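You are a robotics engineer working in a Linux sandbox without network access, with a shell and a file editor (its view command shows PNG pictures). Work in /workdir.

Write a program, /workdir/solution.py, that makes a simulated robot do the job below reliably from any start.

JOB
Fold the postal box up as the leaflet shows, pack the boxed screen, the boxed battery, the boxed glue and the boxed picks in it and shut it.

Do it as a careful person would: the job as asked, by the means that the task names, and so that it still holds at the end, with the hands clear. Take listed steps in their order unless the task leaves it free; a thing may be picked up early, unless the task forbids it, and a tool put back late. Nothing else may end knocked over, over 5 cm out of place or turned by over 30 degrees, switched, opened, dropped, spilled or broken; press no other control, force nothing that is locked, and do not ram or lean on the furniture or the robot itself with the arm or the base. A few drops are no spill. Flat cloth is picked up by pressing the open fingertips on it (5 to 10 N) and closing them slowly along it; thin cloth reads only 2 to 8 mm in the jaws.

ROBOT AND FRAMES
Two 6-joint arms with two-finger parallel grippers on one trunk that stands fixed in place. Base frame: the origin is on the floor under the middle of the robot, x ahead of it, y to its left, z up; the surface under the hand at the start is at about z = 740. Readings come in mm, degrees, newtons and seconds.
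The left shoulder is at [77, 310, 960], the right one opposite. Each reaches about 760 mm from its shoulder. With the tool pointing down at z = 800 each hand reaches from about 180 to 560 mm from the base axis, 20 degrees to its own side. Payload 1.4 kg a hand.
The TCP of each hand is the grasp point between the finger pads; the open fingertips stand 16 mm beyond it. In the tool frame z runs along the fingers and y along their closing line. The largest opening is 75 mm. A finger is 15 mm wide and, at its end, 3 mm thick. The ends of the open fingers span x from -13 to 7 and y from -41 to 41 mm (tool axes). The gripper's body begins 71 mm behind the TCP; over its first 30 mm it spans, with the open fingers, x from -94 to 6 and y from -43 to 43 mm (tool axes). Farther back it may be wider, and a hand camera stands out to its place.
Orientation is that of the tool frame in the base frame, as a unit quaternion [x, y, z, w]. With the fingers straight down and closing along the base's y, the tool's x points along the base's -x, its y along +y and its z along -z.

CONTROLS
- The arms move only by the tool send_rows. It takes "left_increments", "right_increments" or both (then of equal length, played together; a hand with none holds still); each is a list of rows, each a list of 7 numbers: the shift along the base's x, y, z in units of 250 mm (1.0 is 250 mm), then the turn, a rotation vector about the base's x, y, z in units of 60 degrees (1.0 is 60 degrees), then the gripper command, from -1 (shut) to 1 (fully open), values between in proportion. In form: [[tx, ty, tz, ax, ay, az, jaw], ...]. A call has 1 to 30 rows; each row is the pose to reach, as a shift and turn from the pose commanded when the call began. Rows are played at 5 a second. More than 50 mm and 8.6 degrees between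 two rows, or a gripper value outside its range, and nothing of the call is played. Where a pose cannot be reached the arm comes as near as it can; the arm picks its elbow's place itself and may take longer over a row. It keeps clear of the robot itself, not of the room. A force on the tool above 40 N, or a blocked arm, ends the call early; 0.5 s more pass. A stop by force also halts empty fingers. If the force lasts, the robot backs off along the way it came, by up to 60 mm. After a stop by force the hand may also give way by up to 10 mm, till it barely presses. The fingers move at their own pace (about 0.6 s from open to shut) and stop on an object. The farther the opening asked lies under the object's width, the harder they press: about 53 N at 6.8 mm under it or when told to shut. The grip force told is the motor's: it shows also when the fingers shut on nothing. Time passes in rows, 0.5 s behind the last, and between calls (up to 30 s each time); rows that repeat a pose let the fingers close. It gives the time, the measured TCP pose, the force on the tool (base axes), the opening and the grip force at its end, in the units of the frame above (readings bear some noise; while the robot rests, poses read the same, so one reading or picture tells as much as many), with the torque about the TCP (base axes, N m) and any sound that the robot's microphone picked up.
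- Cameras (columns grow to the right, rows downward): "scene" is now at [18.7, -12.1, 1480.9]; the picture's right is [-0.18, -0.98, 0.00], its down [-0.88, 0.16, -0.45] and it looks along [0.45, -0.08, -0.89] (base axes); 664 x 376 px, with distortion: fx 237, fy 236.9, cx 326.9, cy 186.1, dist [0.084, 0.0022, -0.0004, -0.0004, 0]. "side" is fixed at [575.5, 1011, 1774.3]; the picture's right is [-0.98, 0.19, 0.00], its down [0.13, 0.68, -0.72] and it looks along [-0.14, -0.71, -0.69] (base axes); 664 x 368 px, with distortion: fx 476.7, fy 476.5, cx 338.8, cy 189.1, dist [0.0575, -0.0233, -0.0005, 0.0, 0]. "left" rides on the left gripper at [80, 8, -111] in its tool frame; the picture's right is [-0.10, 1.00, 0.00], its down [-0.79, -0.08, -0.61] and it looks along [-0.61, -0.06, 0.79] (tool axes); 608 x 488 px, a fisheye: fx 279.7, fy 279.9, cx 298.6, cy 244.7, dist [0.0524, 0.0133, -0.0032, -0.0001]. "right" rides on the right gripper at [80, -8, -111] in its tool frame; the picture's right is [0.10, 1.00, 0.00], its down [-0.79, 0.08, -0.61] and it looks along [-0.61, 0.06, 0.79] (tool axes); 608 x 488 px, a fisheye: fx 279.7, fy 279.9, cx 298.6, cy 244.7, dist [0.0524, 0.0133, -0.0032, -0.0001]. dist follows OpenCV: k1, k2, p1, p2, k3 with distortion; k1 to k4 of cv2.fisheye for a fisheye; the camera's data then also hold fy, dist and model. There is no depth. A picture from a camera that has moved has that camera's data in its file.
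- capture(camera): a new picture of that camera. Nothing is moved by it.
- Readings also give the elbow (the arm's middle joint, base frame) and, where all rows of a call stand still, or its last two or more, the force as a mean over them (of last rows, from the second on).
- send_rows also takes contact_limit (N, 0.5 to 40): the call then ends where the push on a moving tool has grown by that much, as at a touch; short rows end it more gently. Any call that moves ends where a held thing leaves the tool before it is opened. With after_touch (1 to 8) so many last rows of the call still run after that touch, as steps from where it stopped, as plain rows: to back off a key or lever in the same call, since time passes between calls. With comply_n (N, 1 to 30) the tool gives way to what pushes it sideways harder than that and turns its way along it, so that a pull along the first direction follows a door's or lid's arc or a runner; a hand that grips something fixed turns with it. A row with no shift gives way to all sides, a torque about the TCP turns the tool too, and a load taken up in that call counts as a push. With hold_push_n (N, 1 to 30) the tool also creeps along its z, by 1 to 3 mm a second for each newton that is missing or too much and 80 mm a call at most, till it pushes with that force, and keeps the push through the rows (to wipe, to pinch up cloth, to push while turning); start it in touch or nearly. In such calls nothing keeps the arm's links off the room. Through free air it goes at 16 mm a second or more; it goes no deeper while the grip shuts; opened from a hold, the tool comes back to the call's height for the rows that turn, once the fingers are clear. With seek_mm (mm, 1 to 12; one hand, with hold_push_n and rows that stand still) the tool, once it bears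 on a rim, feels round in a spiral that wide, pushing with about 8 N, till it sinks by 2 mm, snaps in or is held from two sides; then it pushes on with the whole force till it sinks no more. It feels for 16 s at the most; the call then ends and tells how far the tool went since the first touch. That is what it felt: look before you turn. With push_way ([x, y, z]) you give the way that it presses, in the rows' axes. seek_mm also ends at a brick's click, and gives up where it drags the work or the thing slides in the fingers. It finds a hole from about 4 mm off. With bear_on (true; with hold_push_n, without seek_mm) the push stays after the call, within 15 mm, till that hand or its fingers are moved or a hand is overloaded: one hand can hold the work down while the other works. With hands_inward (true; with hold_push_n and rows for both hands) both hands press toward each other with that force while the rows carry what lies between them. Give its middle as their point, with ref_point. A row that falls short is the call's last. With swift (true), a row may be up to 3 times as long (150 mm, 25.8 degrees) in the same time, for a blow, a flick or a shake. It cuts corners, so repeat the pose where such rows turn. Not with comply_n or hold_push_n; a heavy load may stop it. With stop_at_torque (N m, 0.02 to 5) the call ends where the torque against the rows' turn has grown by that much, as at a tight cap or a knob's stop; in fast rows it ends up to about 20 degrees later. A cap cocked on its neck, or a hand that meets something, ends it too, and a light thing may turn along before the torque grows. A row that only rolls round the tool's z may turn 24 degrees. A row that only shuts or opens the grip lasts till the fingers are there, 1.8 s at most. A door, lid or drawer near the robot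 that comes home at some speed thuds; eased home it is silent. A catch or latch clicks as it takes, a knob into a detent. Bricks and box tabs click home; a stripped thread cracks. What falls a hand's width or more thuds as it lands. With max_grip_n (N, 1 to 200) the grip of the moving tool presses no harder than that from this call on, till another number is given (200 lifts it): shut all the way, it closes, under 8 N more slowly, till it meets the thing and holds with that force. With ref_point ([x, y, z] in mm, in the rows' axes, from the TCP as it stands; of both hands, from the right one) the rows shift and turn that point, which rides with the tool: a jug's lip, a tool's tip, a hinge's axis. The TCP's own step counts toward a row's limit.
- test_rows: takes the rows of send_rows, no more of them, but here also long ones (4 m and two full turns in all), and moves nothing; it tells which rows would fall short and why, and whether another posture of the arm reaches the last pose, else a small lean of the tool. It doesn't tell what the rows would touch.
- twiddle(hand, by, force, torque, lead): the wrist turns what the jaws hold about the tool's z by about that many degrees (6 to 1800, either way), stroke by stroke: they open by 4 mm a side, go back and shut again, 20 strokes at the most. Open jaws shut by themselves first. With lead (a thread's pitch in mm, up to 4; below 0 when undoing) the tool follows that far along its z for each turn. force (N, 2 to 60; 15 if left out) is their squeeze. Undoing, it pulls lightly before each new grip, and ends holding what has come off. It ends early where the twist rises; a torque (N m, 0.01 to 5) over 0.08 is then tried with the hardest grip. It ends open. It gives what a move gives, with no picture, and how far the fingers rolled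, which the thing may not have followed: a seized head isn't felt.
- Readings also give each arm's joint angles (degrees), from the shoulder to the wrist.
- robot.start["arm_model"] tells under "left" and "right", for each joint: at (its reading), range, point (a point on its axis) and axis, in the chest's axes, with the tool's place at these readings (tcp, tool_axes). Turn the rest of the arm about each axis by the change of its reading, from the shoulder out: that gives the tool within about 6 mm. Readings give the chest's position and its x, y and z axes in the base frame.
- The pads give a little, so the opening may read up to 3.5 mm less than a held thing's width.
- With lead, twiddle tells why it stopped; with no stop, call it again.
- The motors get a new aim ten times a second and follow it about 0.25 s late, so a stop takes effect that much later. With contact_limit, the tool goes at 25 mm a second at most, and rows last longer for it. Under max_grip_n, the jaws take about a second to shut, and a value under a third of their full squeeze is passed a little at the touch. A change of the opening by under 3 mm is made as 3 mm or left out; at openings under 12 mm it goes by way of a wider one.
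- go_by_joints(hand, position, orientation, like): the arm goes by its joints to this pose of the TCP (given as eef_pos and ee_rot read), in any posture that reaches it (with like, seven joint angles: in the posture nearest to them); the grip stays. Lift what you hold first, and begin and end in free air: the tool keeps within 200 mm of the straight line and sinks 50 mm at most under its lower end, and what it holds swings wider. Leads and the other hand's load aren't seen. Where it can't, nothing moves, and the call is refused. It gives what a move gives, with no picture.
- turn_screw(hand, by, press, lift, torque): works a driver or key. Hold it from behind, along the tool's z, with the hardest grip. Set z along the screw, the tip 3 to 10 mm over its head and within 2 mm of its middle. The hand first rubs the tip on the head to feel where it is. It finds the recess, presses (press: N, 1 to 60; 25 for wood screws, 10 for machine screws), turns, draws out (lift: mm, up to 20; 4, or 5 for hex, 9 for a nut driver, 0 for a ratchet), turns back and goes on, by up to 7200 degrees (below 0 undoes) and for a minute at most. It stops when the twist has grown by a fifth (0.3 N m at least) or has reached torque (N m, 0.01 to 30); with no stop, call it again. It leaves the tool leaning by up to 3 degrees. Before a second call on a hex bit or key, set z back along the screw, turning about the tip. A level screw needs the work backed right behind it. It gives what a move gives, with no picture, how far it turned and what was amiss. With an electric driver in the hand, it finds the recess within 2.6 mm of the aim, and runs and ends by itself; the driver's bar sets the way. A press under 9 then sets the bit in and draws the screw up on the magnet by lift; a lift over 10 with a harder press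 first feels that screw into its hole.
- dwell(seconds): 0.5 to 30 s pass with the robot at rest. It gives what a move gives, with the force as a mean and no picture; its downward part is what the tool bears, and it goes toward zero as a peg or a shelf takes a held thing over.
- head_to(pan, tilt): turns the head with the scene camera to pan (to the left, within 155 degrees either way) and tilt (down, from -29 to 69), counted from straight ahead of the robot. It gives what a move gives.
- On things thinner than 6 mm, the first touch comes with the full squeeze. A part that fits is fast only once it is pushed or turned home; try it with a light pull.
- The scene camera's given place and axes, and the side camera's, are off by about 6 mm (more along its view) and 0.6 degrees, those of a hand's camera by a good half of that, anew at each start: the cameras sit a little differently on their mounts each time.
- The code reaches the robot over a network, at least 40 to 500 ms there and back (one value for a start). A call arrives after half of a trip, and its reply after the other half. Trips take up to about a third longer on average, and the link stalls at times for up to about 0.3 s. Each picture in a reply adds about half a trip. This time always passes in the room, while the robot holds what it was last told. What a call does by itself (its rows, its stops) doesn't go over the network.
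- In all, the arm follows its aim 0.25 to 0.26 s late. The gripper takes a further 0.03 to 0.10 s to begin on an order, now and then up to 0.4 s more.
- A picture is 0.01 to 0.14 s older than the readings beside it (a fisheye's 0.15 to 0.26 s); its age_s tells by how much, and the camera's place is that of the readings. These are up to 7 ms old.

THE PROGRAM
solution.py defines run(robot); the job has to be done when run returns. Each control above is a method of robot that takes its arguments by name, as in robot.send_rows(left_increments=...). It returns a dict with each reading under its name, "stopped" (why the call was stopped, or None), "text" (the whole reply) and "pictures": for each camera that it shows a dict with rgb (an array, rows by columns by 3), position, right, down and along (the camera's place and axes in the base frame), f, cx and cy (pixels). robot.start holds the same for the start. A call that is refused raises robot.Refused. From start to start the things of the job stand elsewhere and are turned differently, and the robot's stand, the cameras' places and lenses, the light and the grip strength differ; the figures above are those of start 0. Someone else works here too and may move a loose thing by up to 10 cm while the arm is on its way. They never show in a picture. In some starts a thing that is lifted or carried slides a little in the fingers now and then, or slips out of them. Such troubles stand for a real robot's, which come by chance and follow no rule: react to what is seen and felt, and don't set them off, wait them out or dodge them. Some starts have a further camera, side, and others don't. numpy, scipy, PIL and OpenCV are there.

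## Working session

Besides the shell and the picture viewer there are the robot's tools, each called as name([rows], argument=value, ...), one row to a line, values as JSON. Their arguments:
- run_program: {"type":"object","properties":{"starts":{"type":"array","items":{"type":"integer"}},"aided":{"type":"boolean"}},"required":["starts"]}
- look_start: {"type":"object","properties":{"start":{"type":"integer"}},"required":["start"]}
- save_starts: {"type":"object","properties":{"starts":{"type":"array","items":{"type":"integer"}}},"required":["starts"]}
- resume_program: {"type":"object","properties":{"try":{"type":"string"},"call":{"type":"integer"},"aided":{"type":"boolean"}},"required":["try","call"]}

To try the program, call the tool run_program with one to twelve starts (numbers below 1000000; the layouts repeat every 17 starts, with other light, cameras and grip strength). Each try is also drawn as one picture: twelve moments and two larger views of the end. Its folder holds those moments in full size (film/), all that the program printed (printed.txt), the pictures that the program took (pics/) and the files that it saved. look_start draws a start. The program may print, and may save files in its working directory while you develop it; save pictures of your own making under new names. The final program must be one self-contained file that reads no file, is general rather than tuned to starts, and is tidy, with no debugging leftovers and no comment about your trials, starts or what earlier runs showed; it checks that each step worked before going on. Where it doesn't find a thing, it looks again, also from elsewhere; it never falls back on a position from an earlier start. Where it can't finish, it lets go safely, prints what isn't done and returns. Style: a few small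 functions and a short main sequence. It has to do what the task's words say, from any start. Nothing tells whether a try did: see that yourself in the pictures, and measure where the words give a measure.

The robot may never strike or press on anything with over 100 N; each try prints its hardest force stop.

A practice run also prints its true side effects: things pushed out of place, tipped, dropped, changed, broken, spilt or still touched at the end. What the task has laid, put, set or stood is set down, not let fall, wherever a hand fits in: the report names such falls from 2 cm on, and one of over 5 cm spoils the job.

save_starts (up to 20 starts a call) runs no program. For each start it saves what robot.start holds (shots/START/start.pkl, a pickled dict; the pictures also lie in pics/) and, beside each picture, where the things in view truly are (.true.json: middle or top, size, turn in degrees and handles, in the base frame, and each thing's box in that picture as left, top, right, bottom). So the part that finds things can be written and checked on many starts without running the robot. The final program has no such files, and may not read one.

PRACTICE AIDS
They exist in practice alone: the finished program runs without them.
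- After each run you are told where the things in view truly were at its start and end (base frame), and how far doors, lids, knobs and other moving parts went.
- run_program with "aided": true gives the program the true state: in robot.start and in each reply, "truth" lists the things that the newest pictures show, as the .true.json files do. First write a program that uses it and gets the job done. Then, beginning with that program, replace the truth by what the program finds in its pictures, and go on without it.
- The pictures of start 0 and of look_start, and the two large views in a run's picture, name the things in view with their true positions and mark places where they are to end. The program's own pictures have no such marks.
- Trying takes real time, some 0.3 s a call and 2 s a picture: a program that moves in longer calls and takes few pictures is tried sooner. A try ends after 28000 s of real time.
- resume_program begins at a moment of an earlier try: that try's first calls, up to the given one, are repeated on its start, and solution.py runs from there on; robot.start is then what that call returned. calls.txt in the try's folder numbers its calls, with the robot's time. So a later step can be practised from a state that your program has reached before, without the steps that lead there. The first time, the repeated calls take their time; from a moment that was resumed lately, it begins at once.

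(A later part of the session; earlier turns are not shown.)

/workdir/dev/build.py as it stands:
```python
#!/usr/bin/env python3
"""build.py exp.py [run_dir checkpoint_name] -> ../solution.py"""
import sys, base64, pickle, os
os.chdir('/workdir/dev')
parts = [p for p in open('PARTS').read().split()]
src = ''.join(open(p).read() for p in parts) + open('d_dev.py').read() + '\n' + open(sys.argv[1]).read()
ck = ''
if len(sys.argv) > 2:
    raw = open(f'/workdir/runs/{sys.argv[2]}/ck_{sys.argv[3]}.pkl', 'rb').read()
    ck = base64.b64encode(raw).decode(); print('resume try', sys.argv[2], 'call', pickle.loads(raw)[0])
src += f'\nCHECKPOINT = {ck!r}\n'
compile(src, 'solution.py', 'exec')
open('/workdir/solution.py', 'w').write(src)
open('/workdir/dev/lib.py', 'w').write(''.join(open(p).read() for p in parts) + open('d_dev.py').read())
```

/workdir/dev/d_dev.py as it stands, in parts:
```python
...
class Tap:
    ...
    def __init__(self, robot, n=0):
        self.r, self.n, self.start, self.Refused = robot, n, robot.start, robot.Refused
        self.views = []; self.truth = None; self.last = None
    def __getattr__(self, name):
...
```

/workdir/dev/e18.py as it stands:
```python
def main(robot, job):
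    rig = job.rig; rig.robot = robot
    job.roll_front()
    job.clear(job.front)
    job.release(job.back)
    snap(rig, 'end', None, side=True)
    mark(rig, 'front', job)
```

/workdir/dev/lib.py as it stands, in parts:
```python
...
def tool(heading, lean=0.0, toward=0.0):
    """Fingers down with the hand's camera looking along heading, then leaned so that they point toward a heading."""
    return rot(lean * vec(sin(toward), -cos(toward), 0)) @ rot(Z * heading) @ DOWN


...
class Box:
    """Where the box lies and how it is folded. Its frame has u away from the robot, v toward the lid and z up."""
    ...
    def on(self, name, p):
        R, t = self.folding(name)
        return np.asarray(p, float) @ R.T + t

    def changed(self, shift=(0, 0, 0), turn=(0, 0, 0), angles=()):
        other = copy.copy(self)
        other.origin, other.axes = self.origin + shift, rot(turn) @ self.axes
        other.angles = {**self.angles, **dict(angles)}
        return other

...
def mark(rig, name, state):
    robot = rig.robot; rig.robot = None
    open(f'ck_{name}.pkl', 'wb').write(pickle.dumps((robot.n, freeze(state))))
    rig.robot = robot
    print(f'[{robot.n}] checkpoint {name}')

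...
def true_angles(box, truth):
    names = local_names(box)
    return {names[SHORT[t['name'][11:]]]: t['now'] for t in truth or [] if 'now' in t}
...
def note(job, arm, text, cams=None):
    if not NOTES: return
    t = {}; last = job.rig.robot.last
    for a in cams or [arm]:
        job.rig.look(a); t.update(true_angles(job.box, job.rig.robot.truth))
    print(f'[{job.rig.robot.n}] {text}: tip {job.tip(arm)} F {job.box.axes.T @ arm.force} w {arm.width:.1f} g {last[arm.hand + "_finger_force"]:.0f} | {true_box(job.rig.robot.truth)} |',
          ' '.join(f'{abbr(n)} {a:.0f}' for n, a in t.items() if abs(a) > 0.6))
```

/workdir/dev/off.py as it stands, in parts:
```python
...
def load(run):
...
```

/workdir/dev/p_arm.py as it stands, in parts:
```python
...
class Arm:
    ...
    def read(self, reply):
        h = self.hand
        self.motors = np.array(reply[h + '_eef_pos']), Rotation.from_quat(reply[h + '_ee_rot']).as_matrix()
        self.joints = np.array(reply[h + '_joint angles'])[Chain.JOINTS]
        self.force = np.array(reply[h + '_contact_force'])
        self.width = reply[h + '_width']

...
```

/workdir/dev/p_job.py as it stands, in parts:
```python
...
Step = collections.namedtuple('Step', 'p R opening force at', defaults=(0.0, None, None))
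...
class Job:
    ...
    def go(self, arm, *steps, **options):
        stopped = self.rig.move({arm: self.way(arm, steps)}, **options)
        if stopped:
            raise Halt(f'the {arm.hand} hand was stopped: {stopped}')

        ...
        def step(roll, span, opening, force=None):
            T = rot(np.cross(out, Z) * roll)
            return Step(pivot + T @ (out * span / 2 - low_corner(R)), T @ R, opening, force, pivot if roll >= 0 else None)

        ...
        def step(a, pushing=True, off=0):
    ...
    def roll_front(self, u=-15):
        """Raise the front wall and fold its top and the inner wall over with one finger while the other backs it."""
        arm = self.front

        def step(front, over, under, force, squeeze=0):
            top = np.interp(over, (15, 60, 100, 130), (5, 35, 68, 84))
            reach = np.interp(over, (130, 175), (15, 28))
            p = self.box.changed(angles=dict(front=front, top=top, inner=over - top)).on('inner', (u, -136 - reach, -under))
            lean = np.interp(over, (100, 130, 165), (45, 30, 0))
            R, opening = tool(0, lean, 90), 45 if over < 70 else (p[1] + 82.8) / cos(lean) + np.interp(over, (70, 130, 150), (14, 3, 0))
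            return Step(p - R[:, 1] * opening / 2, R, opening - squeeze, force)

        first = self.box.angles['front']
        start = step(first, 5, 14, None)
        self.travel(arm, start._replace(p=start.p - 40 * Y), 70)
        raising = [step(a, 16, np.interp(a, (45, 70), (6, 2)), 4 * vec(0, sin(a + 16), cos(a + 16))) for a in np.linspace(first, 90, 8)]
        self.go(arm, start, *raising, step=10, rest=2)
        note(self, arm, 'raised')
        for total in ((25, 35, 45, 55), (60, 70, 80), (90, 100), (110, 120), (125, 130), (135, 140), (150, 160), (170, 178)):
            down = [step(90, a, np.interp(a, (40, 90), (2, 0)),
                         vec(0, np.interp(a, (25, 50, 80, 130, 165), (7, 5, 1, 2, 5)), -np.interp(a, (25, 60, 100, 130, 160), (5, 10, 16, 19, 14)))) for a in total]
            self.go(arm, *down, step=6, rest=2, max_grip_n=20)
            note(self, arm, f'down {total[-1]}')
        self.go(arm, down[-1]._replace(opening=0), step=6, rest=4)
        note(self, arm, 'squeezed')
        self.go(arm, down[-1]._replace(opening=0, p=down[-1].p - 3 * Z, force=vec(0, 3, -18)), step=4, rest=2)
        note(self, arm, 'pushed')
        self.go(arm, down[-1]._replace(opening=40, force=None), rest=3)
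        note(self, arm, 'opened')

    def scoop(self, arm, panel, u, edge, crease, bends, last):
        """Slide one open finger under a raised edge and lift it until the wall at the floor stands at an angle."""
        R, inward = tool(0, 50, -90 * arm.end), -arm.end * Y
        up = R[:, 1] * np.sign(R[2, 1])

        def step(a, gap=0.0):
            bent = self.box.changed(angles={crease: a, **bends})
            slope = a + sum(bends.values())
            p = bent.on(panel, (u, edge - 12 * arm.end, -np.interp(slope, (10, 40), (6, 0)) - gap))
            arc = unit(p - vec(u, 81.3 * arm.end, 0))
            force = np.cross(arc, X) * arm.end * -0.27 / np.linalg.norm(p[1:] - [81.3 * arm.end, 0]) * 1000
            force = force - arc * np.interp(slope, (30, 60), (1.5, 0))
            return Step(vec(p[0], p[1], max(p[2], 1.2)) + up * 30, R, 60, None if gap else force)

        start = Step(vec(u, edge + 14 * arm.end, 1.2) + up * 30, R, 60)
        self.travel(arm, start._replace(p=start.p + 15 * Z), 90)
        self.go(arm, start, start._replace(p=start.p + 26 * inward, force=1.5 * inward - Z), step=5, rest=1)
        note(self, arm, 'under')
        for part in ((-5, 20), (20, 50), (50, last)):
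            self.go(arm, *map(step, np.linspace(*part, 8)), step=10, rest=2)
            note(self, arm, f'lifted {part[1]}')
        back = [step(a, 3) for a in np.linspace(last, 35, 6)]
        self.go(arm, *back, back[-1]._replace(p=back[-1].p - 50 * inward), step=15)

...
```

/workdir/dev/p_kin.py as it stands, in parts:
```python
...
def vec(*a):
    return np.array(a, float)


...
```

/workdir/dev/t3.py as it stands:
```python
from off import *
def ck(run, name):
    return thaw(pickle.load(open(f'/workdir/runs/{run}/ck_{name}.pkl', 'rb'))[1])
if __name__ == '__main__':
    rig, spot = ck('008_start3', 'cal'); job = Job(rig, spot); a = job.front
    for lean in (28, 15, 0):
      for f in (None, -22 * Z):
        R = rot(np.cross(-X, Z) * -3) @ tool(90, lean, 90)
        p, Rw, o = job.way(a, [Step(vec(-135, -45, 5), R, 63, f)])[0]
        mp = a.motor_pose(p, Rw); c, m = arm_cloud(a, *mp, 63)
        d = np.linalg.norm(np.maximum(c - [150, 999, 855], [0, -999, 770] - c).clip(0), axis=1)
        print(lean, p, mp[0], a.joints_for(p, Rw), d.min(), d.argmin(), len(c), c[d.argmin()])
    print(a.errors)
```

```bash
cd /workdir/dev; ./lg
```

```text
034_start3
[175] raised: tip [-17.3 -91.9  58.8] F [-0.5 -1.1  1.3] w 45.0 g 0 | 388,12,741 -178 t0 | top 7 inner 15 front 89 NBE 88 NFE 89 NS 79 FFE 89 FBE 84 FS 86
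[177] down 55: tip [-17.2 -80.6  50.7] F [ 1.7 -2.9  7.3] w 45.3 g 2 | 388,12,741 -178 t0 | top 19 inner 28 front 91 NFE 94 NBE 88 NS 79 FFE 100 FBE 84 FS 85
[179] down 80: tip [-17.5 -75.3  42.4] F [ 0.8  0.6 11.5] w 43.0 g 4 | 388,12,741 -178 t0 | top 36 front 91 inner 33 NFE 96 NBE 88 NS 80 FFE 102 FBE 84 FS 85
[181] down 100: tip [-17.1 -77.3  27.9] F [1.  1.8 7.4] w 40.8 g 4 | 388,12,741 -178 t0 | top 78 front 86 inner 36 NFE 89 NBE 88 NS 88 FFE 89 FBE 84 FS 88
[183] down 120: tip [-17.7 -76.5  26.5] F [1.7 0.4 8.8] w 32.6 g 3 | 388,12,741 -178 t0 | top 91 front 87 inner 39 NFE 89 NBE 88 NS 89 FFE 89 FBE 84 FS 89
[185] down 130: tip [-18.  -75.1  26.5] F [0.8 3.  6.9] w 27.7 g 3 | 388,12,741 -178 t0 | top 90 front 87 inner 46 NFE 89 NBE 88 NS 89 FFE 89 FBE 84 FS 89
[187] down 140: tip [-18.1 -73.6  25. ] F [1.2 1.5 7.1] w 22.7 g 4 | 388,12,741 -178 t0 | top 97 front 88 inner 50 NFE 90 NBE 88 NS 90 FFE 90 FBE 84 FS 90
[189] down 160: tip [-17.6 -71.7  22.1] F [-1.4 -4.5  4.5] w 18.9 g 7 | 388,12,741 -178 t0 | top 97 inner 61 front 89 NFE 90 NBE 88 NS 90 FFE 90 FBE 84 FS 90
[191] down 178: tip [-17.9 -71.2  20.7] F [ 0.4 -6.2 12.1] w 18.9 g 22 | 388,12,741 -178 t0 | top 97 inner 62 front 89 NFE 90 NBE 88 NS 90 FFE 90 FBE 84 FS 90
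[193] squeezed: tip [-17.9 -71.2  20.7] F [ 0.5 -5.5 12.6] w 18.9 g 22 | 388,12,741 -178 t0 | top 96 inner 62 front 89 NFE 90 NBE 88 NS 90 FFE 90 FBE 84 FS 90
[195] pushed: tip [-18.6 -72.7  18.7] F [ 2.  -4.6 24.9] w 18.9 g 20 | 388,12,741 -178 t0 | top 96 inner 63 front 89 NFE 90 NBE 88 NS 90 FFE 90 FBE 84 FS 90
[197] opened: tip [-16.6 -71.1  21.6] F [ 0.5  2.6 -0.2] w 39.8 g 1 | 388,12,741 -178 t0 | inner 52 top 87 front 87 NFE 89 NBE 88 NS 89 FFE 89 FBE 84 FS 89
[202] end: box [388.0, 13.0, 742.0] -178 t0 EBl=84 EFl=87 F=52 I=35 T=57
[202] checkpoint front
```

```bash
cd /workdir/dev; python3 - <<'EOF'
s = open('p_job.py').read()
a = s.index("        for total in ((25, 35"); b = s.index("    def scoop(self")
s = s[:a] + '''        for total in ((25, 35, 45, 55, 60, 70, 80), (90, 100, 110, 120), (125, 130, 135, 140, 150)):
            down = [step(90, a, np.interp(a, (40, 90), (2, 0)),
                         vec(0, np.interp(a, (25, 50, 80, 130, 150), (7, 5, 1, 2, 3)), -np.interp(a, (25, 60, 100, 130, 150), (5, 10, 14, 12, 5)))) for a in total]
            self.go(arm, *down, step=6, rest=2, max_grip_n=20)
            note(self, arm, f'down {total[-1]}')
        low = Step(vec(u, -68.5, 10), tool(0), 29, vec(0, 3, -4))
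        self.go(arm, low, step=4, rest=2)
        note(self, arm, 'low')
        mark(self.rig, 'low', self)
        for grip in (20, 32, 45):
            self.go(arm, Step(vec(u, -76, 12), tool(0), 0, vec(0, 3, 3)), step=3, rest=5, max_grip_n=grip)
            note(self, arm, f'squeezed {grip}')
        self.go(arm, Step(vec(u, -77, 9), tool(0), 0, vec(0, 3, -15)), step=4, rest=2)
        note(self, arm, 'pushed')
        self.go(arm, Step(vec(u, -77, 9), tool(0), 40), rest=3)
        note(self, arm, 'opened')

''' + s[b:]
s = s.replace("reach = np.interp(over, (130, 175), (15, 28))", "reach = np.interp(over, (130, 150), (15, 24))")
open('p_job.py', 'w').write(s)
EOF
python3 build.py e18.py 031_start3 held
```

```text
resume try 031_start3 call 172
```

resume_program(try="031_start3", call=172, aided=true)

```text
start 3: the program ran to its end; ended at 531 s after 26 calls; force stops 0; side effects: none; picture: runs/035_start3/film.png
truly, at the start (base frame, mm): postal box middle [392.0, 3.0, 741.0], turned -178.0 degrees; boxed screen middle [368.0, 476.0, 749.0], turned -108.0 degrees; postal box inside top [392.0, 1.0, 743.0], turned -178.0 degrees; boxed battery middle [463.0, 255.0, 749.0], turned -101.0 degrees; boxed glue middle [468.0, -470.0, 750.0], turned 94.0 degrees; boxed picks middle [319.0, -384.0, 748.0], turned 47.0 degrees; postal box right back ear middle [270.0, -106.0, 741.0], turned to 0.0 degrees (shut 90.0, open 0.0); postal box right lid wing middle [283.0, -210.0, 741.0], turned to 0.0 degrees (shut 90.0, open 0.0); postal box back wall middle [395.0, -103.0, 741.0], turned to -0.0 degrees (shut 90.0, open 0.0); postal box lid middle [399.0, -203.0, 741.0], turned to 0.0 degrees (shut 90.0, open 0.0); postal box right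 side middle [266.0, -1.0, 741.0], turned to 0.0 degrees (shut 90.0, open 0.0); postal box lid flap middle [402.0, -299.0, 741.0], turned to 0.0 degrees (shut 90.0, open 0.0); postal box left lid wing middle [514.0, -202.0, 741.0], turned to 0.0 degrees (shut 90.0, open 0.0); postal box left back ear middle [521.0, -98.0, 741.0], turned to 0.0 degrees (shut 90.0, open 0.0); postal box right front ear middle [262.0, 106.0, 741.0], turned to -0.0 degrees (shut 90.0, open 0.0); postal box left side middle [517.0, 7.0, 741.0], turned to 0.0 degrees (shut 90.0, open 0.0)
truly, at the end (base frame, mm): postal box middle [388.0, 13.0, 742.0], turned -178.0 degrees; boxed screen middle [368.0, 476.0, 749.0], turned -108.0 degrees; postal box inside top [388.0, 11.0, 743.0], turned -178.0 degrees; boxed battery middle [463.0, 255.0, 749.0], turned -101.0 degrees; boxed glue middle [468.0, -470.0, 750.0], turned 94.0 degrees; boxed picks middle [319.0, -384.0, 748.0], turned 47.0 degrees; postal box lid flap middle [401.0, -289.0, 742.0], turned to 0.0 degrees (shut 90.0, open 0.0); postal box lid middle [397.0, -193.0, 741.0], turned to -0.0 degrees (shut 90.0, open 0.0); postal box left lid wing middle [512.0, -192.0, 742.0], turned to 0.0 degrees (shut 90.0, open 0.0); postal box wall top middle [384.0, 123.0, 783.0], turned to 52.9 degrees (shut 90.0, open 0.0); postal box inner wall middle [385.0, 99.0, 791.0], turned to 62.0 degrees (shut 90.0, open 0.0); postal box right lid wing middle [282.0, -201.0, 742.0], turned to 0.0 degrees (shut 90.0, open 0.0); postal box front wall middle [384.0, 109.0, 761.0], turned to 52.3 degrees (shut 90.0, open 0.0); postal box back wall middle [393.0, -93.0, 742.0], turned to -0.0 degrees (shut 90.0, open 0.0); postal box left front ear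 middle [459.0, 95.0, 767.0], turned to 86.8 degrees (shut 90.0, open 0.0); postal box left back ear middle [468.0, -65.0, 767.0], turned to 83.5 degrees (shut 90.0, open 0.0)
truly, parts that move: postal box right back ear turns from 90 (shut) to 0 (open) degrees: 0 at the start, 0 to 87.7 on the way, 87.7 at the end; postal box right lid wing turns from 90 (shut) to 0 (open) degrees: 0 at the start, 0 to 0 on the way, 0 at the end; postal box back wall turns from 90 (shut) to 0 (open) degrees: -0 at the start, -0 to -0 on the way, -0 at the end; postal box lid turns from 90 (shut) to 0 (open) degrees: 0 at the start, 0 to 0 on the way, -0 at the end; postal box right side turns from 90 (shut) to 0 (open) degrees: 0 at the start, 0 to 90 on the way, 85.5 at the end; postal box lid flap turns from 90 (shut) to 0 (open) degrees: 0 at the start, 0 to 0 on the way, 0 at the end; postal box left lid wing turns from 90 (shut) to 0 (open) degrees: 0 at the start, 0 to 0 on the way, 0 at the end; postal box left back ear turns from 90 (shut) to 0 (open) degrees: 0 at the start, 0 to 83.5 on the way, 83.5 at the end
```

```bash
cd /workdir/dev; ./lg
```

```text
035_start3
[175] raised: tip [-17.  -92.   58.8] F [ 0.7 -0.9  0.9] w 45.0 g 0 | 388,12,741 -178 t0 | top 7 inner 14 front 89 NBE 88 NFE 89 NS 79 FFE 90 FBE 84 FS 86
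[177] down 80: tip [-17.7 -75.8  42.2] F [ 0.4  0.2 11.5] w 43.2 g 4 | 388,12,741 -178 t0 | top 37 front 91 inner 33 NFE 96 NBE 88 NS 80 FFE 103 FBE 84 FS 85
[179] down 120: tip [-17.6 -71.1  34.2] F [-0.2  0.5  9.1] w 32.5 g 3 | 388,12,741 -178 t0 | top 71 front 91 inner 37 NFE 95 NBE 88 NS 87 FFE 95 FBE 84 FS 87
[181] down 150: tip [-17.2 -70.4  28.6] F [-0.8 -3.4  4. ] w 23.4 g 5 | 388,12,741 -178 t0 | top 97 front 88 inner 43 NFE 90 NBE 88 NS 90 FFE 90 FBE 84 FS 90
[183] low: tip [-17.6 -67.   12.3] F [ 1.  -3.9  6.1] w 28.5 g 3 | 388,12,741 -178 t0 | inner 55 front 89 top 97 NFE 90 NBE 88 NS 90 FFE 90 FBE 84 FS 90
[183] checkpoint low
[185] squeezed 20: tip [-16.4 -70.3  13.8] F [-0.6 -1.  -5. ] w 22.6 g 16 | 388,12,741 -178 t0 | inner 63 front 89 top 96 NFE 90 NBE 88 NS 90 FFE 90 FBE 84 FS 90
[187] squeezed 32: tip [-17.1 -74.2  14.3] F [ 2.  -3.6  0.8] w 10.9 g 22 | 388,12,741 -178 t0 | inner 111 front 90 top 69 NFE 90 NBE 88 NS 88 FFE 90 FBE 84 FS 88
[189] squeezed 45: tip [-16.8 -75.5  14.3] F [ 2.7 -3.2 -2.5] w 8.3 g 56 | 388,12,741 -178 t0 | inner 111 front 90 top 69 NFE 90 NBE 88 NS 88 FFE 90 FBE 84 FS 88
[191] pushed: tip [-18.  -76.8  10.6] F [ 2.2 -2.8 24.6] w 8.3 g 55 | 388,12,741 -178 t0 | inner 111 front 90 top 69 NFE 90 NBE 88 NS 88 FFE 90 FBE 84 FS 88
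[193] opened: tip [-15.9 -74.    8.2] F [-0.   0.4 -0.9] w 40.5 g 0 | 388,12,741 -178 t0 | front 88 inner 83 top 69 NFE 89 NBE 88 NS 88 FFE 89 FBE 84 FS 88
[198] end: box [388.0, 13.0, 742.0] -178 t0 EBl=84 EFl=87 F=52 I=62 T=53
[198] checkpoint front
```

```bash
cd /workdir/dev; cat > /tmp/q.py <<'EOF'
import sys; sys.path.insert(0, '/workdir/dev')
from t3 import *
for run, ns in (('035_start3', (183, 185, 187, 189, 191, 193)), ('031_start3', (189, 191, 193)), ('034_start3', (189, 191, 195))):
    rig, V = load(run)
    box = Box(vec(386.3, 8, -177.1))
    for v in V:
        if v.n in ns:
            t = true_angles(box, v.truth); b = box.changed(angles=t)
            print(v.n, {k: t[k] for k in ('front', 'top', 'inner')}, np.round(b.on('inner', [(0, -185.5, 0), (0, -185.5, 3)])[:, 1:], 2).tolist())
EOF
python3 /tmp/q.py
cat > e20.py <<'EOF'
def fine(job, text):
    note(job, job.front, text, [job.back, job.front])
    t = true_angles(job.box, job.rig.robot.truth); b = job.box.changed(angles=t)
    print('      ', {k: t.get(k) for k in ('front', 'top', 'inner')}, np.round(b.on('inner', [(0, -185.5, 0), (0, -185.5, 3)])[:, 1:], 2).tolist())
def main(robot, job):
    rig = job.rig; rig.robot = robot; arm = job.front; u = -15
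    fine(job, 'low')
    job.go(arm, Step(vec(u, -76, 12), tool(0), 0, vec(0, 3, 3)), step=3, rest=8, max_grip_n=26)
    fine(job, 'squeezed')
    job.go(arm, Step(vec(u, -77, 10), tool(0), 0, vec(0, 3, -8)), step=3, rest=5, max_grip_n=14)
    fine(job, 'relaxed')
    for f in (-6, 10):
        job.go(arm, Step(vec(u, -77, 10), tool(0), 0, vec(0, f, -14)), step=6, rest=3)
        fine(job, f'pushed {f}')
    job.go(arm, Step(vec(u, -77, 10), tool(0), 0, vec(0, 3, -12)), step=6, rest=5, max_grip_n=7)
    fine(job, 'relaxed')
    job.go(arm, Step(vec(u, -77, 9), tool(0), 40), rest=3)
    fine(job, 'opened')
EOF
python3 build.py e20.py 035_start3 low
```

```text
183 {'front': 88.8, 'top': 97.1, 'inner': 55.2} [[-50.1, 5.86], [-52.73, 4.41]]
185 {'front': 88.7, 'top': 95.9, 'inner': 63.3} [[-55.39, 3.33], [-58.17, 2.2]]
187 {'front': 90.4, 'top': 69.4, 'inner': 110.7} [[-73.33, 2.1], [-76.33, 2.13]]
189 {'front': 90.3, 'top': 69.4, 'inner': 110.7} [[-73.33, 2.12], [-76.33, 2.14]]
191 {'front': 90.0, 'top': 69.2, 'inner': 110.9} [[-73.34, 2.18], [-76.34, 2.19]]
193 {'front': 87.6, 'top': 69.1, 'inner': 83.4} [[-50.89, 9.76], [-53.49, 8.27]]
189 {'front': 90.5, 'top': 42.0, 'inner': 122.5} [[-61.89, 6.93], [-64.79, 6.16]]
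191 {'front': 90.6, 'top': 55.0, 'inner': 122.5} [[-71.88, 3.73], [-74.88, 3.63]]
193 {'front': 90.5, 'top': 59.7, 'inner': 119.7} [[-73.22, 3.18], [-76.22, 3.17]]
189 {'front': 88.8, 'top': 97.4, 'inner': 61.0} [[-54.78, 3.38], [-57.54, 2.22]]
191 {'front': 89.0, 'top': 96.6, 'inner': 62.1} [[-54.99, 3.28], [-57.77, 2.14]]
195 {'front': 88.9, 'top': 96.2, 'inner': 62.8} [[-55.23, 3.27], [-58.01, 2.14]]
resume try 035_start3 call 183
```

resume_program(try="035_start3", call=183, aided=true)

```text
start 3: the program ran to its end; ended at 507 s after 2 calls; force stops 0; side effects: kit box is still touched; kit box front is still touched; kit box inner is still touched; picture: runs/036_start3/film.png
truly, at the start (base frame, mm): postal box middle [392.0, 3.0, 741.0], turned -178.0 degrees; boxed screen middle [368.0, 476.0, 749.0], turned -108.0 degrees; postal box inside top [392.0, 1.0, 743.0], turned -178.0 degrees; boxed battery middle [463.0, 255.0, 749.0], turned -101.0 degrees; boxed glue middle [468.0, -470.0, 750.0], turned 94.0 degrees; boxed picks middle [319.0, -384.0, 748.0], turned 47.0 degrees; postal box right back ear middle [270.0, -106.0, 741.0], turned to 0.0 degrees (shut 90.0, open 0.0); postal box right lid wing middle [283.0, -210.0, 741.0], turned to 0.0 degrees (shut 90.0, open 0.0); postal box back wall middle [395.0, -103.0, 741.0], turned to -0.0 degrees (shut 90.0, open 0.0); postal box lid middle [399.0, -203.0, 741.0], turned to 0.0 degrees (shut 90.0, open 0.0); postal box right side middle [266.0, -1.0, 741.0], turned to 0.0 degrees (shut 90.0, open 0.0); postal box lid flap middle [402.0, -299.0, 741.0], turned to 0.0 degrees (shut 90.0, open 0.0); postal box left lid wing middle [514.0, -202.0, 741.0], turned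 to 0.0 degrees (shut 90.0, open 0.0); postal box left back ear middle [521.0, -98.0, 741.0], turned to 0.0 degrees (shut 90.0, open 0.0); postal box right front ear middle [262.0, 106.0, 741.0], turned to -0.0 degrees (shut 90.0, open 0.0); postal box left side middle [517.0, 7.0, 741.0], turned to 0.0 degrees (shut 90.0, open 0.0)
truly, at the end (base frame, mm): postal box middle [388.0, 12.0, 741.0], turned -178.0 degrees; boxed screen middle [368.0, 476.0, 749.0], turned -108.0 degrees; postal box inside top [388.0, 11.0, 743.0], turned -178.0 degrees; boxed battery middle [463.0, 255.0, 749.0], turned -101.0 degrees; boxed glue middle [468.0, -470.0, 750.0], turned 94.0 degrees; boxed picks middle [319.0, -384.0, 748.0], turned 47.0 degrees; postal box inner wall middle [386.0, 76.0, 768.0], turned to 55.2 degrees (shut 90.0, open 0.0); postal box front wall middle [385.0, 94.0, 766.0], turned to 89.1 degrees (shut 90.0, open 0.0); postal box wall top middle [385.0, 91.0, 789.0], turned to 97.0 degrees (shut 90.0, open 0.0); postal box right front ear middle [313.0, 88.0, 766.0], turned to 89.6 degrees (shut 90.0, open 0.0); postal box right back ear middle [317.0, -70.0, 765.0], turned to 87.7 degrees (shut 90.0, open 0.0); postal box right side middle [287.0, 8.0, 766.0], turned to 90.0 degrees (shut 90.0, open 0.0); postal box back wall middle [393.0, -93.0, 742.0], turned to 0.0 degrees (shut 90.0, open 0.0); postal box left back ear middle [466.0, -66.0, 765.0], turned to 83.5 degrees (shut 90.0, open 0.0); postal box left side middle [490.0, 16.0, 766.0], turned to 90.0 degrees (shut 90.0, open 0.0); postal box lid middle [397.0, -194.0, 742.0], turned to -0.0 degrees (shut 90.0, open 0.0)
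truly, parts that move: postal box right back ear turns from 90 (shut) to 0 (open) degrees: 0 at the start, 0 to 87.7 on the way, 87.7 at the end; postal box right lid wing turns from 90 (shut) to 0 (open) degrees: 0 at the start, 0 to 0 on the way, 0 at the end; postal box back wall turns from 90 (shut) to 0 (open) degrees: -0 at the start, -0 to -0 on the way, 0 at the end; postal box lid turns from 90 (shut) to 0 (open) degrees: 0 at the start, 0 to 0 on the way, -0 at the end; postal box right side turns from 90 (shut) to 0 (open) degrees: 0 at the start, 0 to 90 on the way, 90 at the end; postal box lid flap turns from 90 (shut) to 0 (open) degrees: 0 at the start, 0 to 0 on the way, 0 at the end; postal box left lid wing turns from 90 (shut) to 0 (open) degrees: 0 at the start, 0 to 0 on the way, 0 at the end; postal box left back ear turns from 90 (shut) to 0 (open) degrees: 0 at the start, 0 to 83.5 on the way, 83.5 at the end
```

```bash
cd /workdir/dev; ./lg; python3 vw.py . 3 1.5 0,100,330,380 r184-200
```

```text
036_start3
  File "solution.py", line 1059, in main
    fine(job, 'low')
  File "solution.py", line 1054, in fine
    note(job, job.front, text, [job.back, job.front])
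  File "solution.py", line 1050, in note
    print(f'[{job.rig.robot.n}] {text}: tip {job.tip(arm)} F {job.box.axes.T @ arm.force} w {arm.width:.1f} g {last[arm.hand + "_finger_force"]:.0f} | {true_box(job.rig.robot.truth)} |',
                                                                                                               ~~~~^^^^^^^^^^^^^^^^^^^^^^^^^^^^
TypeError: 'NoneType' object is not subscriptable
1 (420, 1485, 3)
```

View /tmp/a.png

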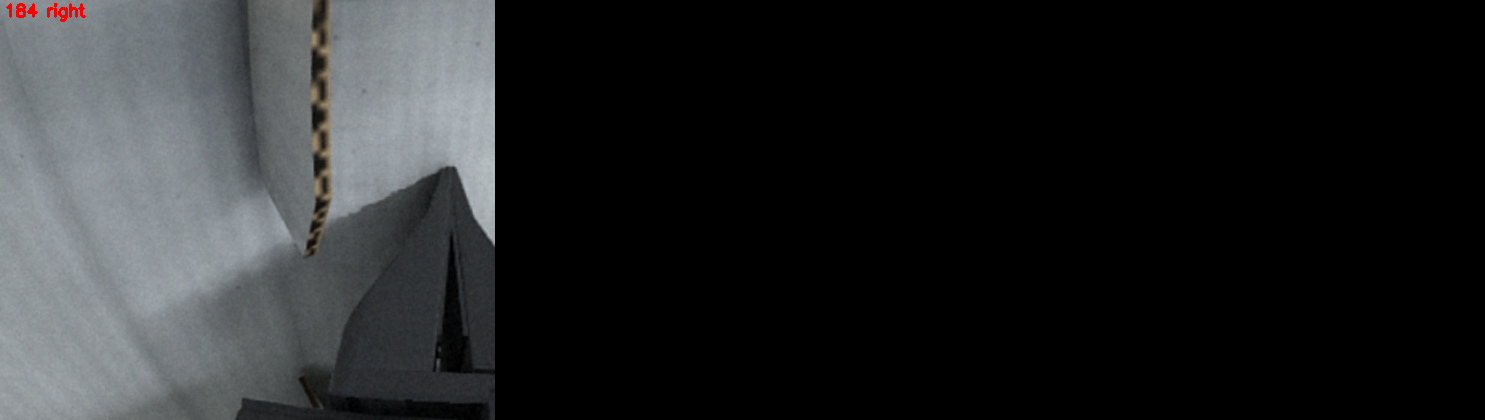

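```bash
cd /workdir/dev; sed -i 's/self.views = \[\]; self.truth = None; self.last = None/self.views = []; self.truth = None; self.last = robot.start/' d_dev.py; python3 build.py e20.py 035_start3 low
```

```text
resume try 035_start3 call 183
```

resume_program(try="035_start3", call=183, aided=true)

```text
start 3: the program ran to its end; ended at 534 s after 20 calls; force stops 0; side effects: kit box is still touched; picture: runs/037_start3/film.png
truly, at the start (base frame, mm): postal box middle [392.0, 3.0, 741.0], turned -178.0 degrees; boxed screen middle [368.0, 476.0, 749.0], turned -108.0 degrees; postal box inside top [392.0, 1.0, 743.0], turned -178.0 degrees; boxed battery middle [463.0, 255.0, 749.0], turned -101.0 degrees; boxed glue middle [468.0, -470.0, 750.0], turned 94.0 degrees; boxed picks middle [319.0, -384.0, 748.0], turned 47.0 degrees; postal box right back ear middle [270.0, -106.0, 741.0], turned to 0.0 degrees (shut 90.0, open 0.0); postal box right lid wing middle [283.0, -210.0, 741.0], turned to 0.0 degrees (shut 90.0, open 0.0); postal box back wall middle [395.0, -103.0, 741.0], turned to -0.0 degrees (shut 90.0, open 0.0); postal box lid middle [399.0, -203.0, 741.0], turned to 0.0 degrees (shut 90.0, open 0.0); postal box right side middle [266.0, -1.0, 741.0], turned to 0.0 degrees (shut 90.0, open 0.0); postal box lid flap middle [402.0, -299.0, 741.0], turned to 0.0 degrees (shut 90.0, open 0.0); postal box left lid wing middle [514.0, -202.0, 741.0], turned to 0.0 degrees (shut 90.0, open 0.0); postal box left back ear middle [521.0, -98.0, 741.0], turned to 0.0 degrees (shut 90.0, open 0.0); postal box right front ear middle [262.0, 106.0, 741.0], turned to -0.0 degrees (shut 90.0, open 0.0); postal box left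 side middle [517.0, 7.0, 741.0], turned to 0.0 degrees (shut 90.0, open 0.0)
truly, at the end (base frame, mm): postal box middle [388.0, 12.0, 741.0], turned -178.0 degrees; boxed screen middle [368.0, 476.0, 749.0], turned -108.0 degrees; postal box inside top [388.0, 11.0, 743.0], turned -178.0 degrees; boxed battery middle [463.0, 255.0, 749.0], turned -101.0 degrees; boxed glue middle [468.0, -470.0, 750.0], turned 94.0 degrees; boxed picks middle [319.0, -384.0, 748.0], turned 47.0 degrees; postal box inner wall middle [385.0, 87.0, 767.0], turned to 98.9 degrees (shut 90.0, open 0.0); postal box front wall middle [385.0, 94.0, 766.0], turned to 89.5 degrees (shut 90.0, open 0.0); postal box wall top middle [385.0, 91.0, 790.0], turned to 80.1 degrees (shut 90.0, open 0.0); postal box right front ear middle [312.0, 88.0, 766.0], turned to 89.6 degrees (shut 90.0, open 0.0); postal box right back ear middle [317.0, -70.0, 766.0], turned to 87.7 degrees (shut 90.0, open 0.0); postal box right side middle [286.0, 8.0, 766.0], turned to 88.8 degrees (shut 90.0, open 0.0); postal box back wall middle [393.0, -93.0, 742.0], turned to 0.0 degrees (shut 90.0, open 0.0); postal box left back ear middle [467.0, -66.0, 766.0], turned to 83.5 degrees (shut 90.0, open 0.0); postal box left side middle [490.0, 17.0, 766.0], turned to 88.8 degrees (shut 90.0, open 0.0); postal box lid middle [397.0, -194.0, 742.0], turned to -0.0 degrees (shut 90.0, open 0.0)
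truly, parts that move: postal box right back ear turns from 90 (shut) to 0 (open) degrees: 0 at the start, 0 to 87.7 on the way, 87.7 at the end; postal box right lid wing turns from 90 (shut) to 0 (open) degrees: 0 at the start, 0 to 0 on the way, 0 at the end; postal box back wall turns from 90 (shut) to 0 (open) degrees: -0 at the start, -0 to -0 on the way, 0 at the end; postal box lid turns from 90 (shut) to 0 (open) degrees: 0 at the start, 0 to 0 on the way, -0 at the end; postal box right side turns from 90 (shut) to 0 (open) degrees: 0 at the start, 0 to 90 on the way, 88.8 at the end; postal box lid flap turns from 90 (shut) to 0 (open) degrees: 0 at the start, 0 to 0 on the way, 0 at the end; postal box left lid wing turns from 90 (shut) to 0 (open) degrees: 0 at the start, 0 to 0 on the way, 0 at the end; postal box left back ear turns from 90 (shut) to 0 (open) degrees: 0 at the start, 0 to 83.5 on the way, 83.5 at the end
```

```bash
cd /workdir/dev; ./lg
```

```text
037_start3
[185] low: tip [-17.6 -67.   12.3] F [ 1.  -3.9  6.1] w 28.5 g 3 | 388,12,741 -178 t0 | inner 55 front 89 top 97 NFE 90 NBE 88 NS 90 FBE 84 FS 90
       {'front': 89.1, 'top': 97.1, 'inner': 55.2} [[-50.08, 5.7], [-52.71, 4.26]]
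[188] squeezed: tip [-16.7 -74.7  13.9] F [ 1.7 -3.9 -2.7] w 10.2 g 22 | 388,12,741 -178 t0 | inner 110 front 90 top 70 NFE 90 NBE 88 NS 88 FBE 84 FS 88
       {'front': 90.2, 'top': 70.2, 'inner': 109.9} [[-73.3, 2.04], [-76.3, 2.06]]
[191] relaxed: tip [-17.5 -76.5  11.6] F [-0.  -3.  11.6] w 9.0 g 18 | 388,12,741 -178 t0 | inner 108 front 90 top 72 NFE 90 NBE 88 NS 88 FBE 84 FS 88
       {'front': 90.0, 'top': 72.0, 'inner': 108.2} [[-73.32, 1.86], [-76.32, 1.87]]
   [192] heard click, click
[194] pushed -6: tip [-20.1 -83.3   8.5] F [ 1.6  5.4 18.2] w 9.1 g 16 | 388,12,741 -178 t0 | inner 100 front 90 top 80 NFE 90 NBE 88 NS 89 FBE 84 FS 89
       {'front': 89.6, 'top': 80.4, 'inner': 100.0} [[-73.24, 0.91], [-76.24, 0.91]]
[197] pushed 10: tip [-16.9 -74.2   9.2] F [ 0.9 -9.  15. ] w 9.1 g 16 | 388,12,741 -178 t0 | inner 100 front 90 top 80 NFE 90 NBE 88 NS 89 FBE 84 FS 89
       {'front': 90.4, 'top': 80.5, 'inner': 100.0} [[-73.33, 0.79], [-76.33, 0.84]]
[200] relaxed: tip [-17.2 -76.4   6.2] F [-1.7 -3.3  4.7] w 9.3 g 6 | 388,12,741 -178 t0 | front 90 inner 100 top 81 NFE 90 NBE 88 NS 89 FBE 84 FS 89
       {'front': 90.0, 'top': 80.6, 'inner': 99.9} [[-73.33, 0.83], [-76.33, 0.86]]
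[203] opened: tip [-15.1 -77.    9.4] F [-0.6 -0.   0.2] w 40.3 g 0 | 388,12,741 -178 t0 | inner 99 front 90 top 80 NFE 90 NBE 88 NS 89 FBE 84 FS 89
       {'front': 89.5, 'top': 80.1, 'inner': 98.9} [[-72.04, 1.02], [-75.03, 0.94]]
```

```bash
cd /workdir/dev
cat > /tmp/q.py <<'EOF'
import sys; sys.path.insert(0, '/workdir/dev')
from t3 import *
import glob
print(glob.glob('/workdir/pics/*')[:10], glob.glob('/workdir/runs/002_start3/pics/*png')[:20])
EOF
python3 /tmp/q.py; ls /tmp/*.png | head -30
```

```text
[] ['/workdir/runs/002_start3/pics/020_scene.png', '/workdir/runs/002_start3/pics/019_side.png', '/workdir/runs/002_start3/pics/005_right.png', '/workdir/runs/002_start3/pics/000_scene.png', '/workdir/runs/002_start3/pics/000_left.png', '/workdir/runs/002_start3/pics/015_left.png', '/workdir/runs/002_start3/pics/018_left.png', '/workdir/runs/002_start3/pics/003_scene.png', '/workdir/runs/002_start3/pics/000_right.png', '/workdir/runs/002_start3/pics/013_right.png', '/workdir/runs/002_start3/pics/010_right.png', '/workdir/runs/002_start3/pics/000_side.png', '/workdir/runs/002_start3/pics/008_right.png']
/tmp/a.png
/tmp/b.png
/tmp/m0.png
/tmp/m1.png
```

```bash
cd /workdir/runs/002_start3/pics; python3 - <<'EOF'
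import cv2, numpy as np
ims = [cv2.imread(f) for f in ('005_right.png', '008_right.png', '010_right.png', '013_right.png', '015_left.png', '018_left.png')]
ims = [cv2.resize(i, None, fx=0.5, fy=0.5, interpolation=cv2.INTER_AREA) for i in ims]
cv2.imwrite('/tmp/a.png', np.vstack([np.hstack(ims[:3]), np.hstack(ims[3:])]))
EOF
```

```text
(no output)
```

View /tmp/a.png

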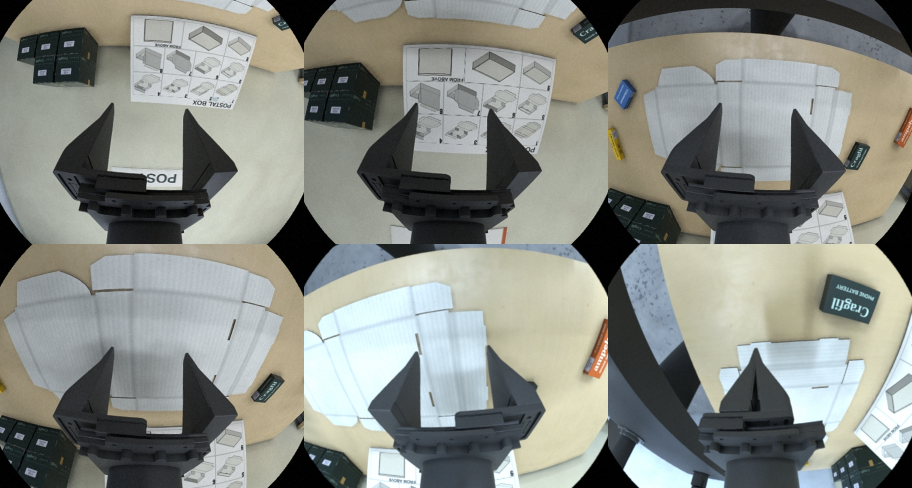

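```bash
cd /workdir/runs/002_start3/pics; python3 - <<'EOF'
import cv2, numpy as np
a = cv2.imread('005_right.png')[20:230, 240:530][::-1, ::-1]
b = cv2.imread('008_right.png')[70:320, 180:510][::-1, ::-1]
a = cv2.resize(a, None, fx=2.6, fy=2.6, interpolation=cv2.INTER_CUBIC); b = cv2.resize(b, None, fx=2.184, fy=2.184, interpolation=cv2.INTER_CUBIC)
cv2.imwrite('/tmp/a.png', np.hstack([a[:546], b[:546]]))
EOF
```

```text
(no output)
```

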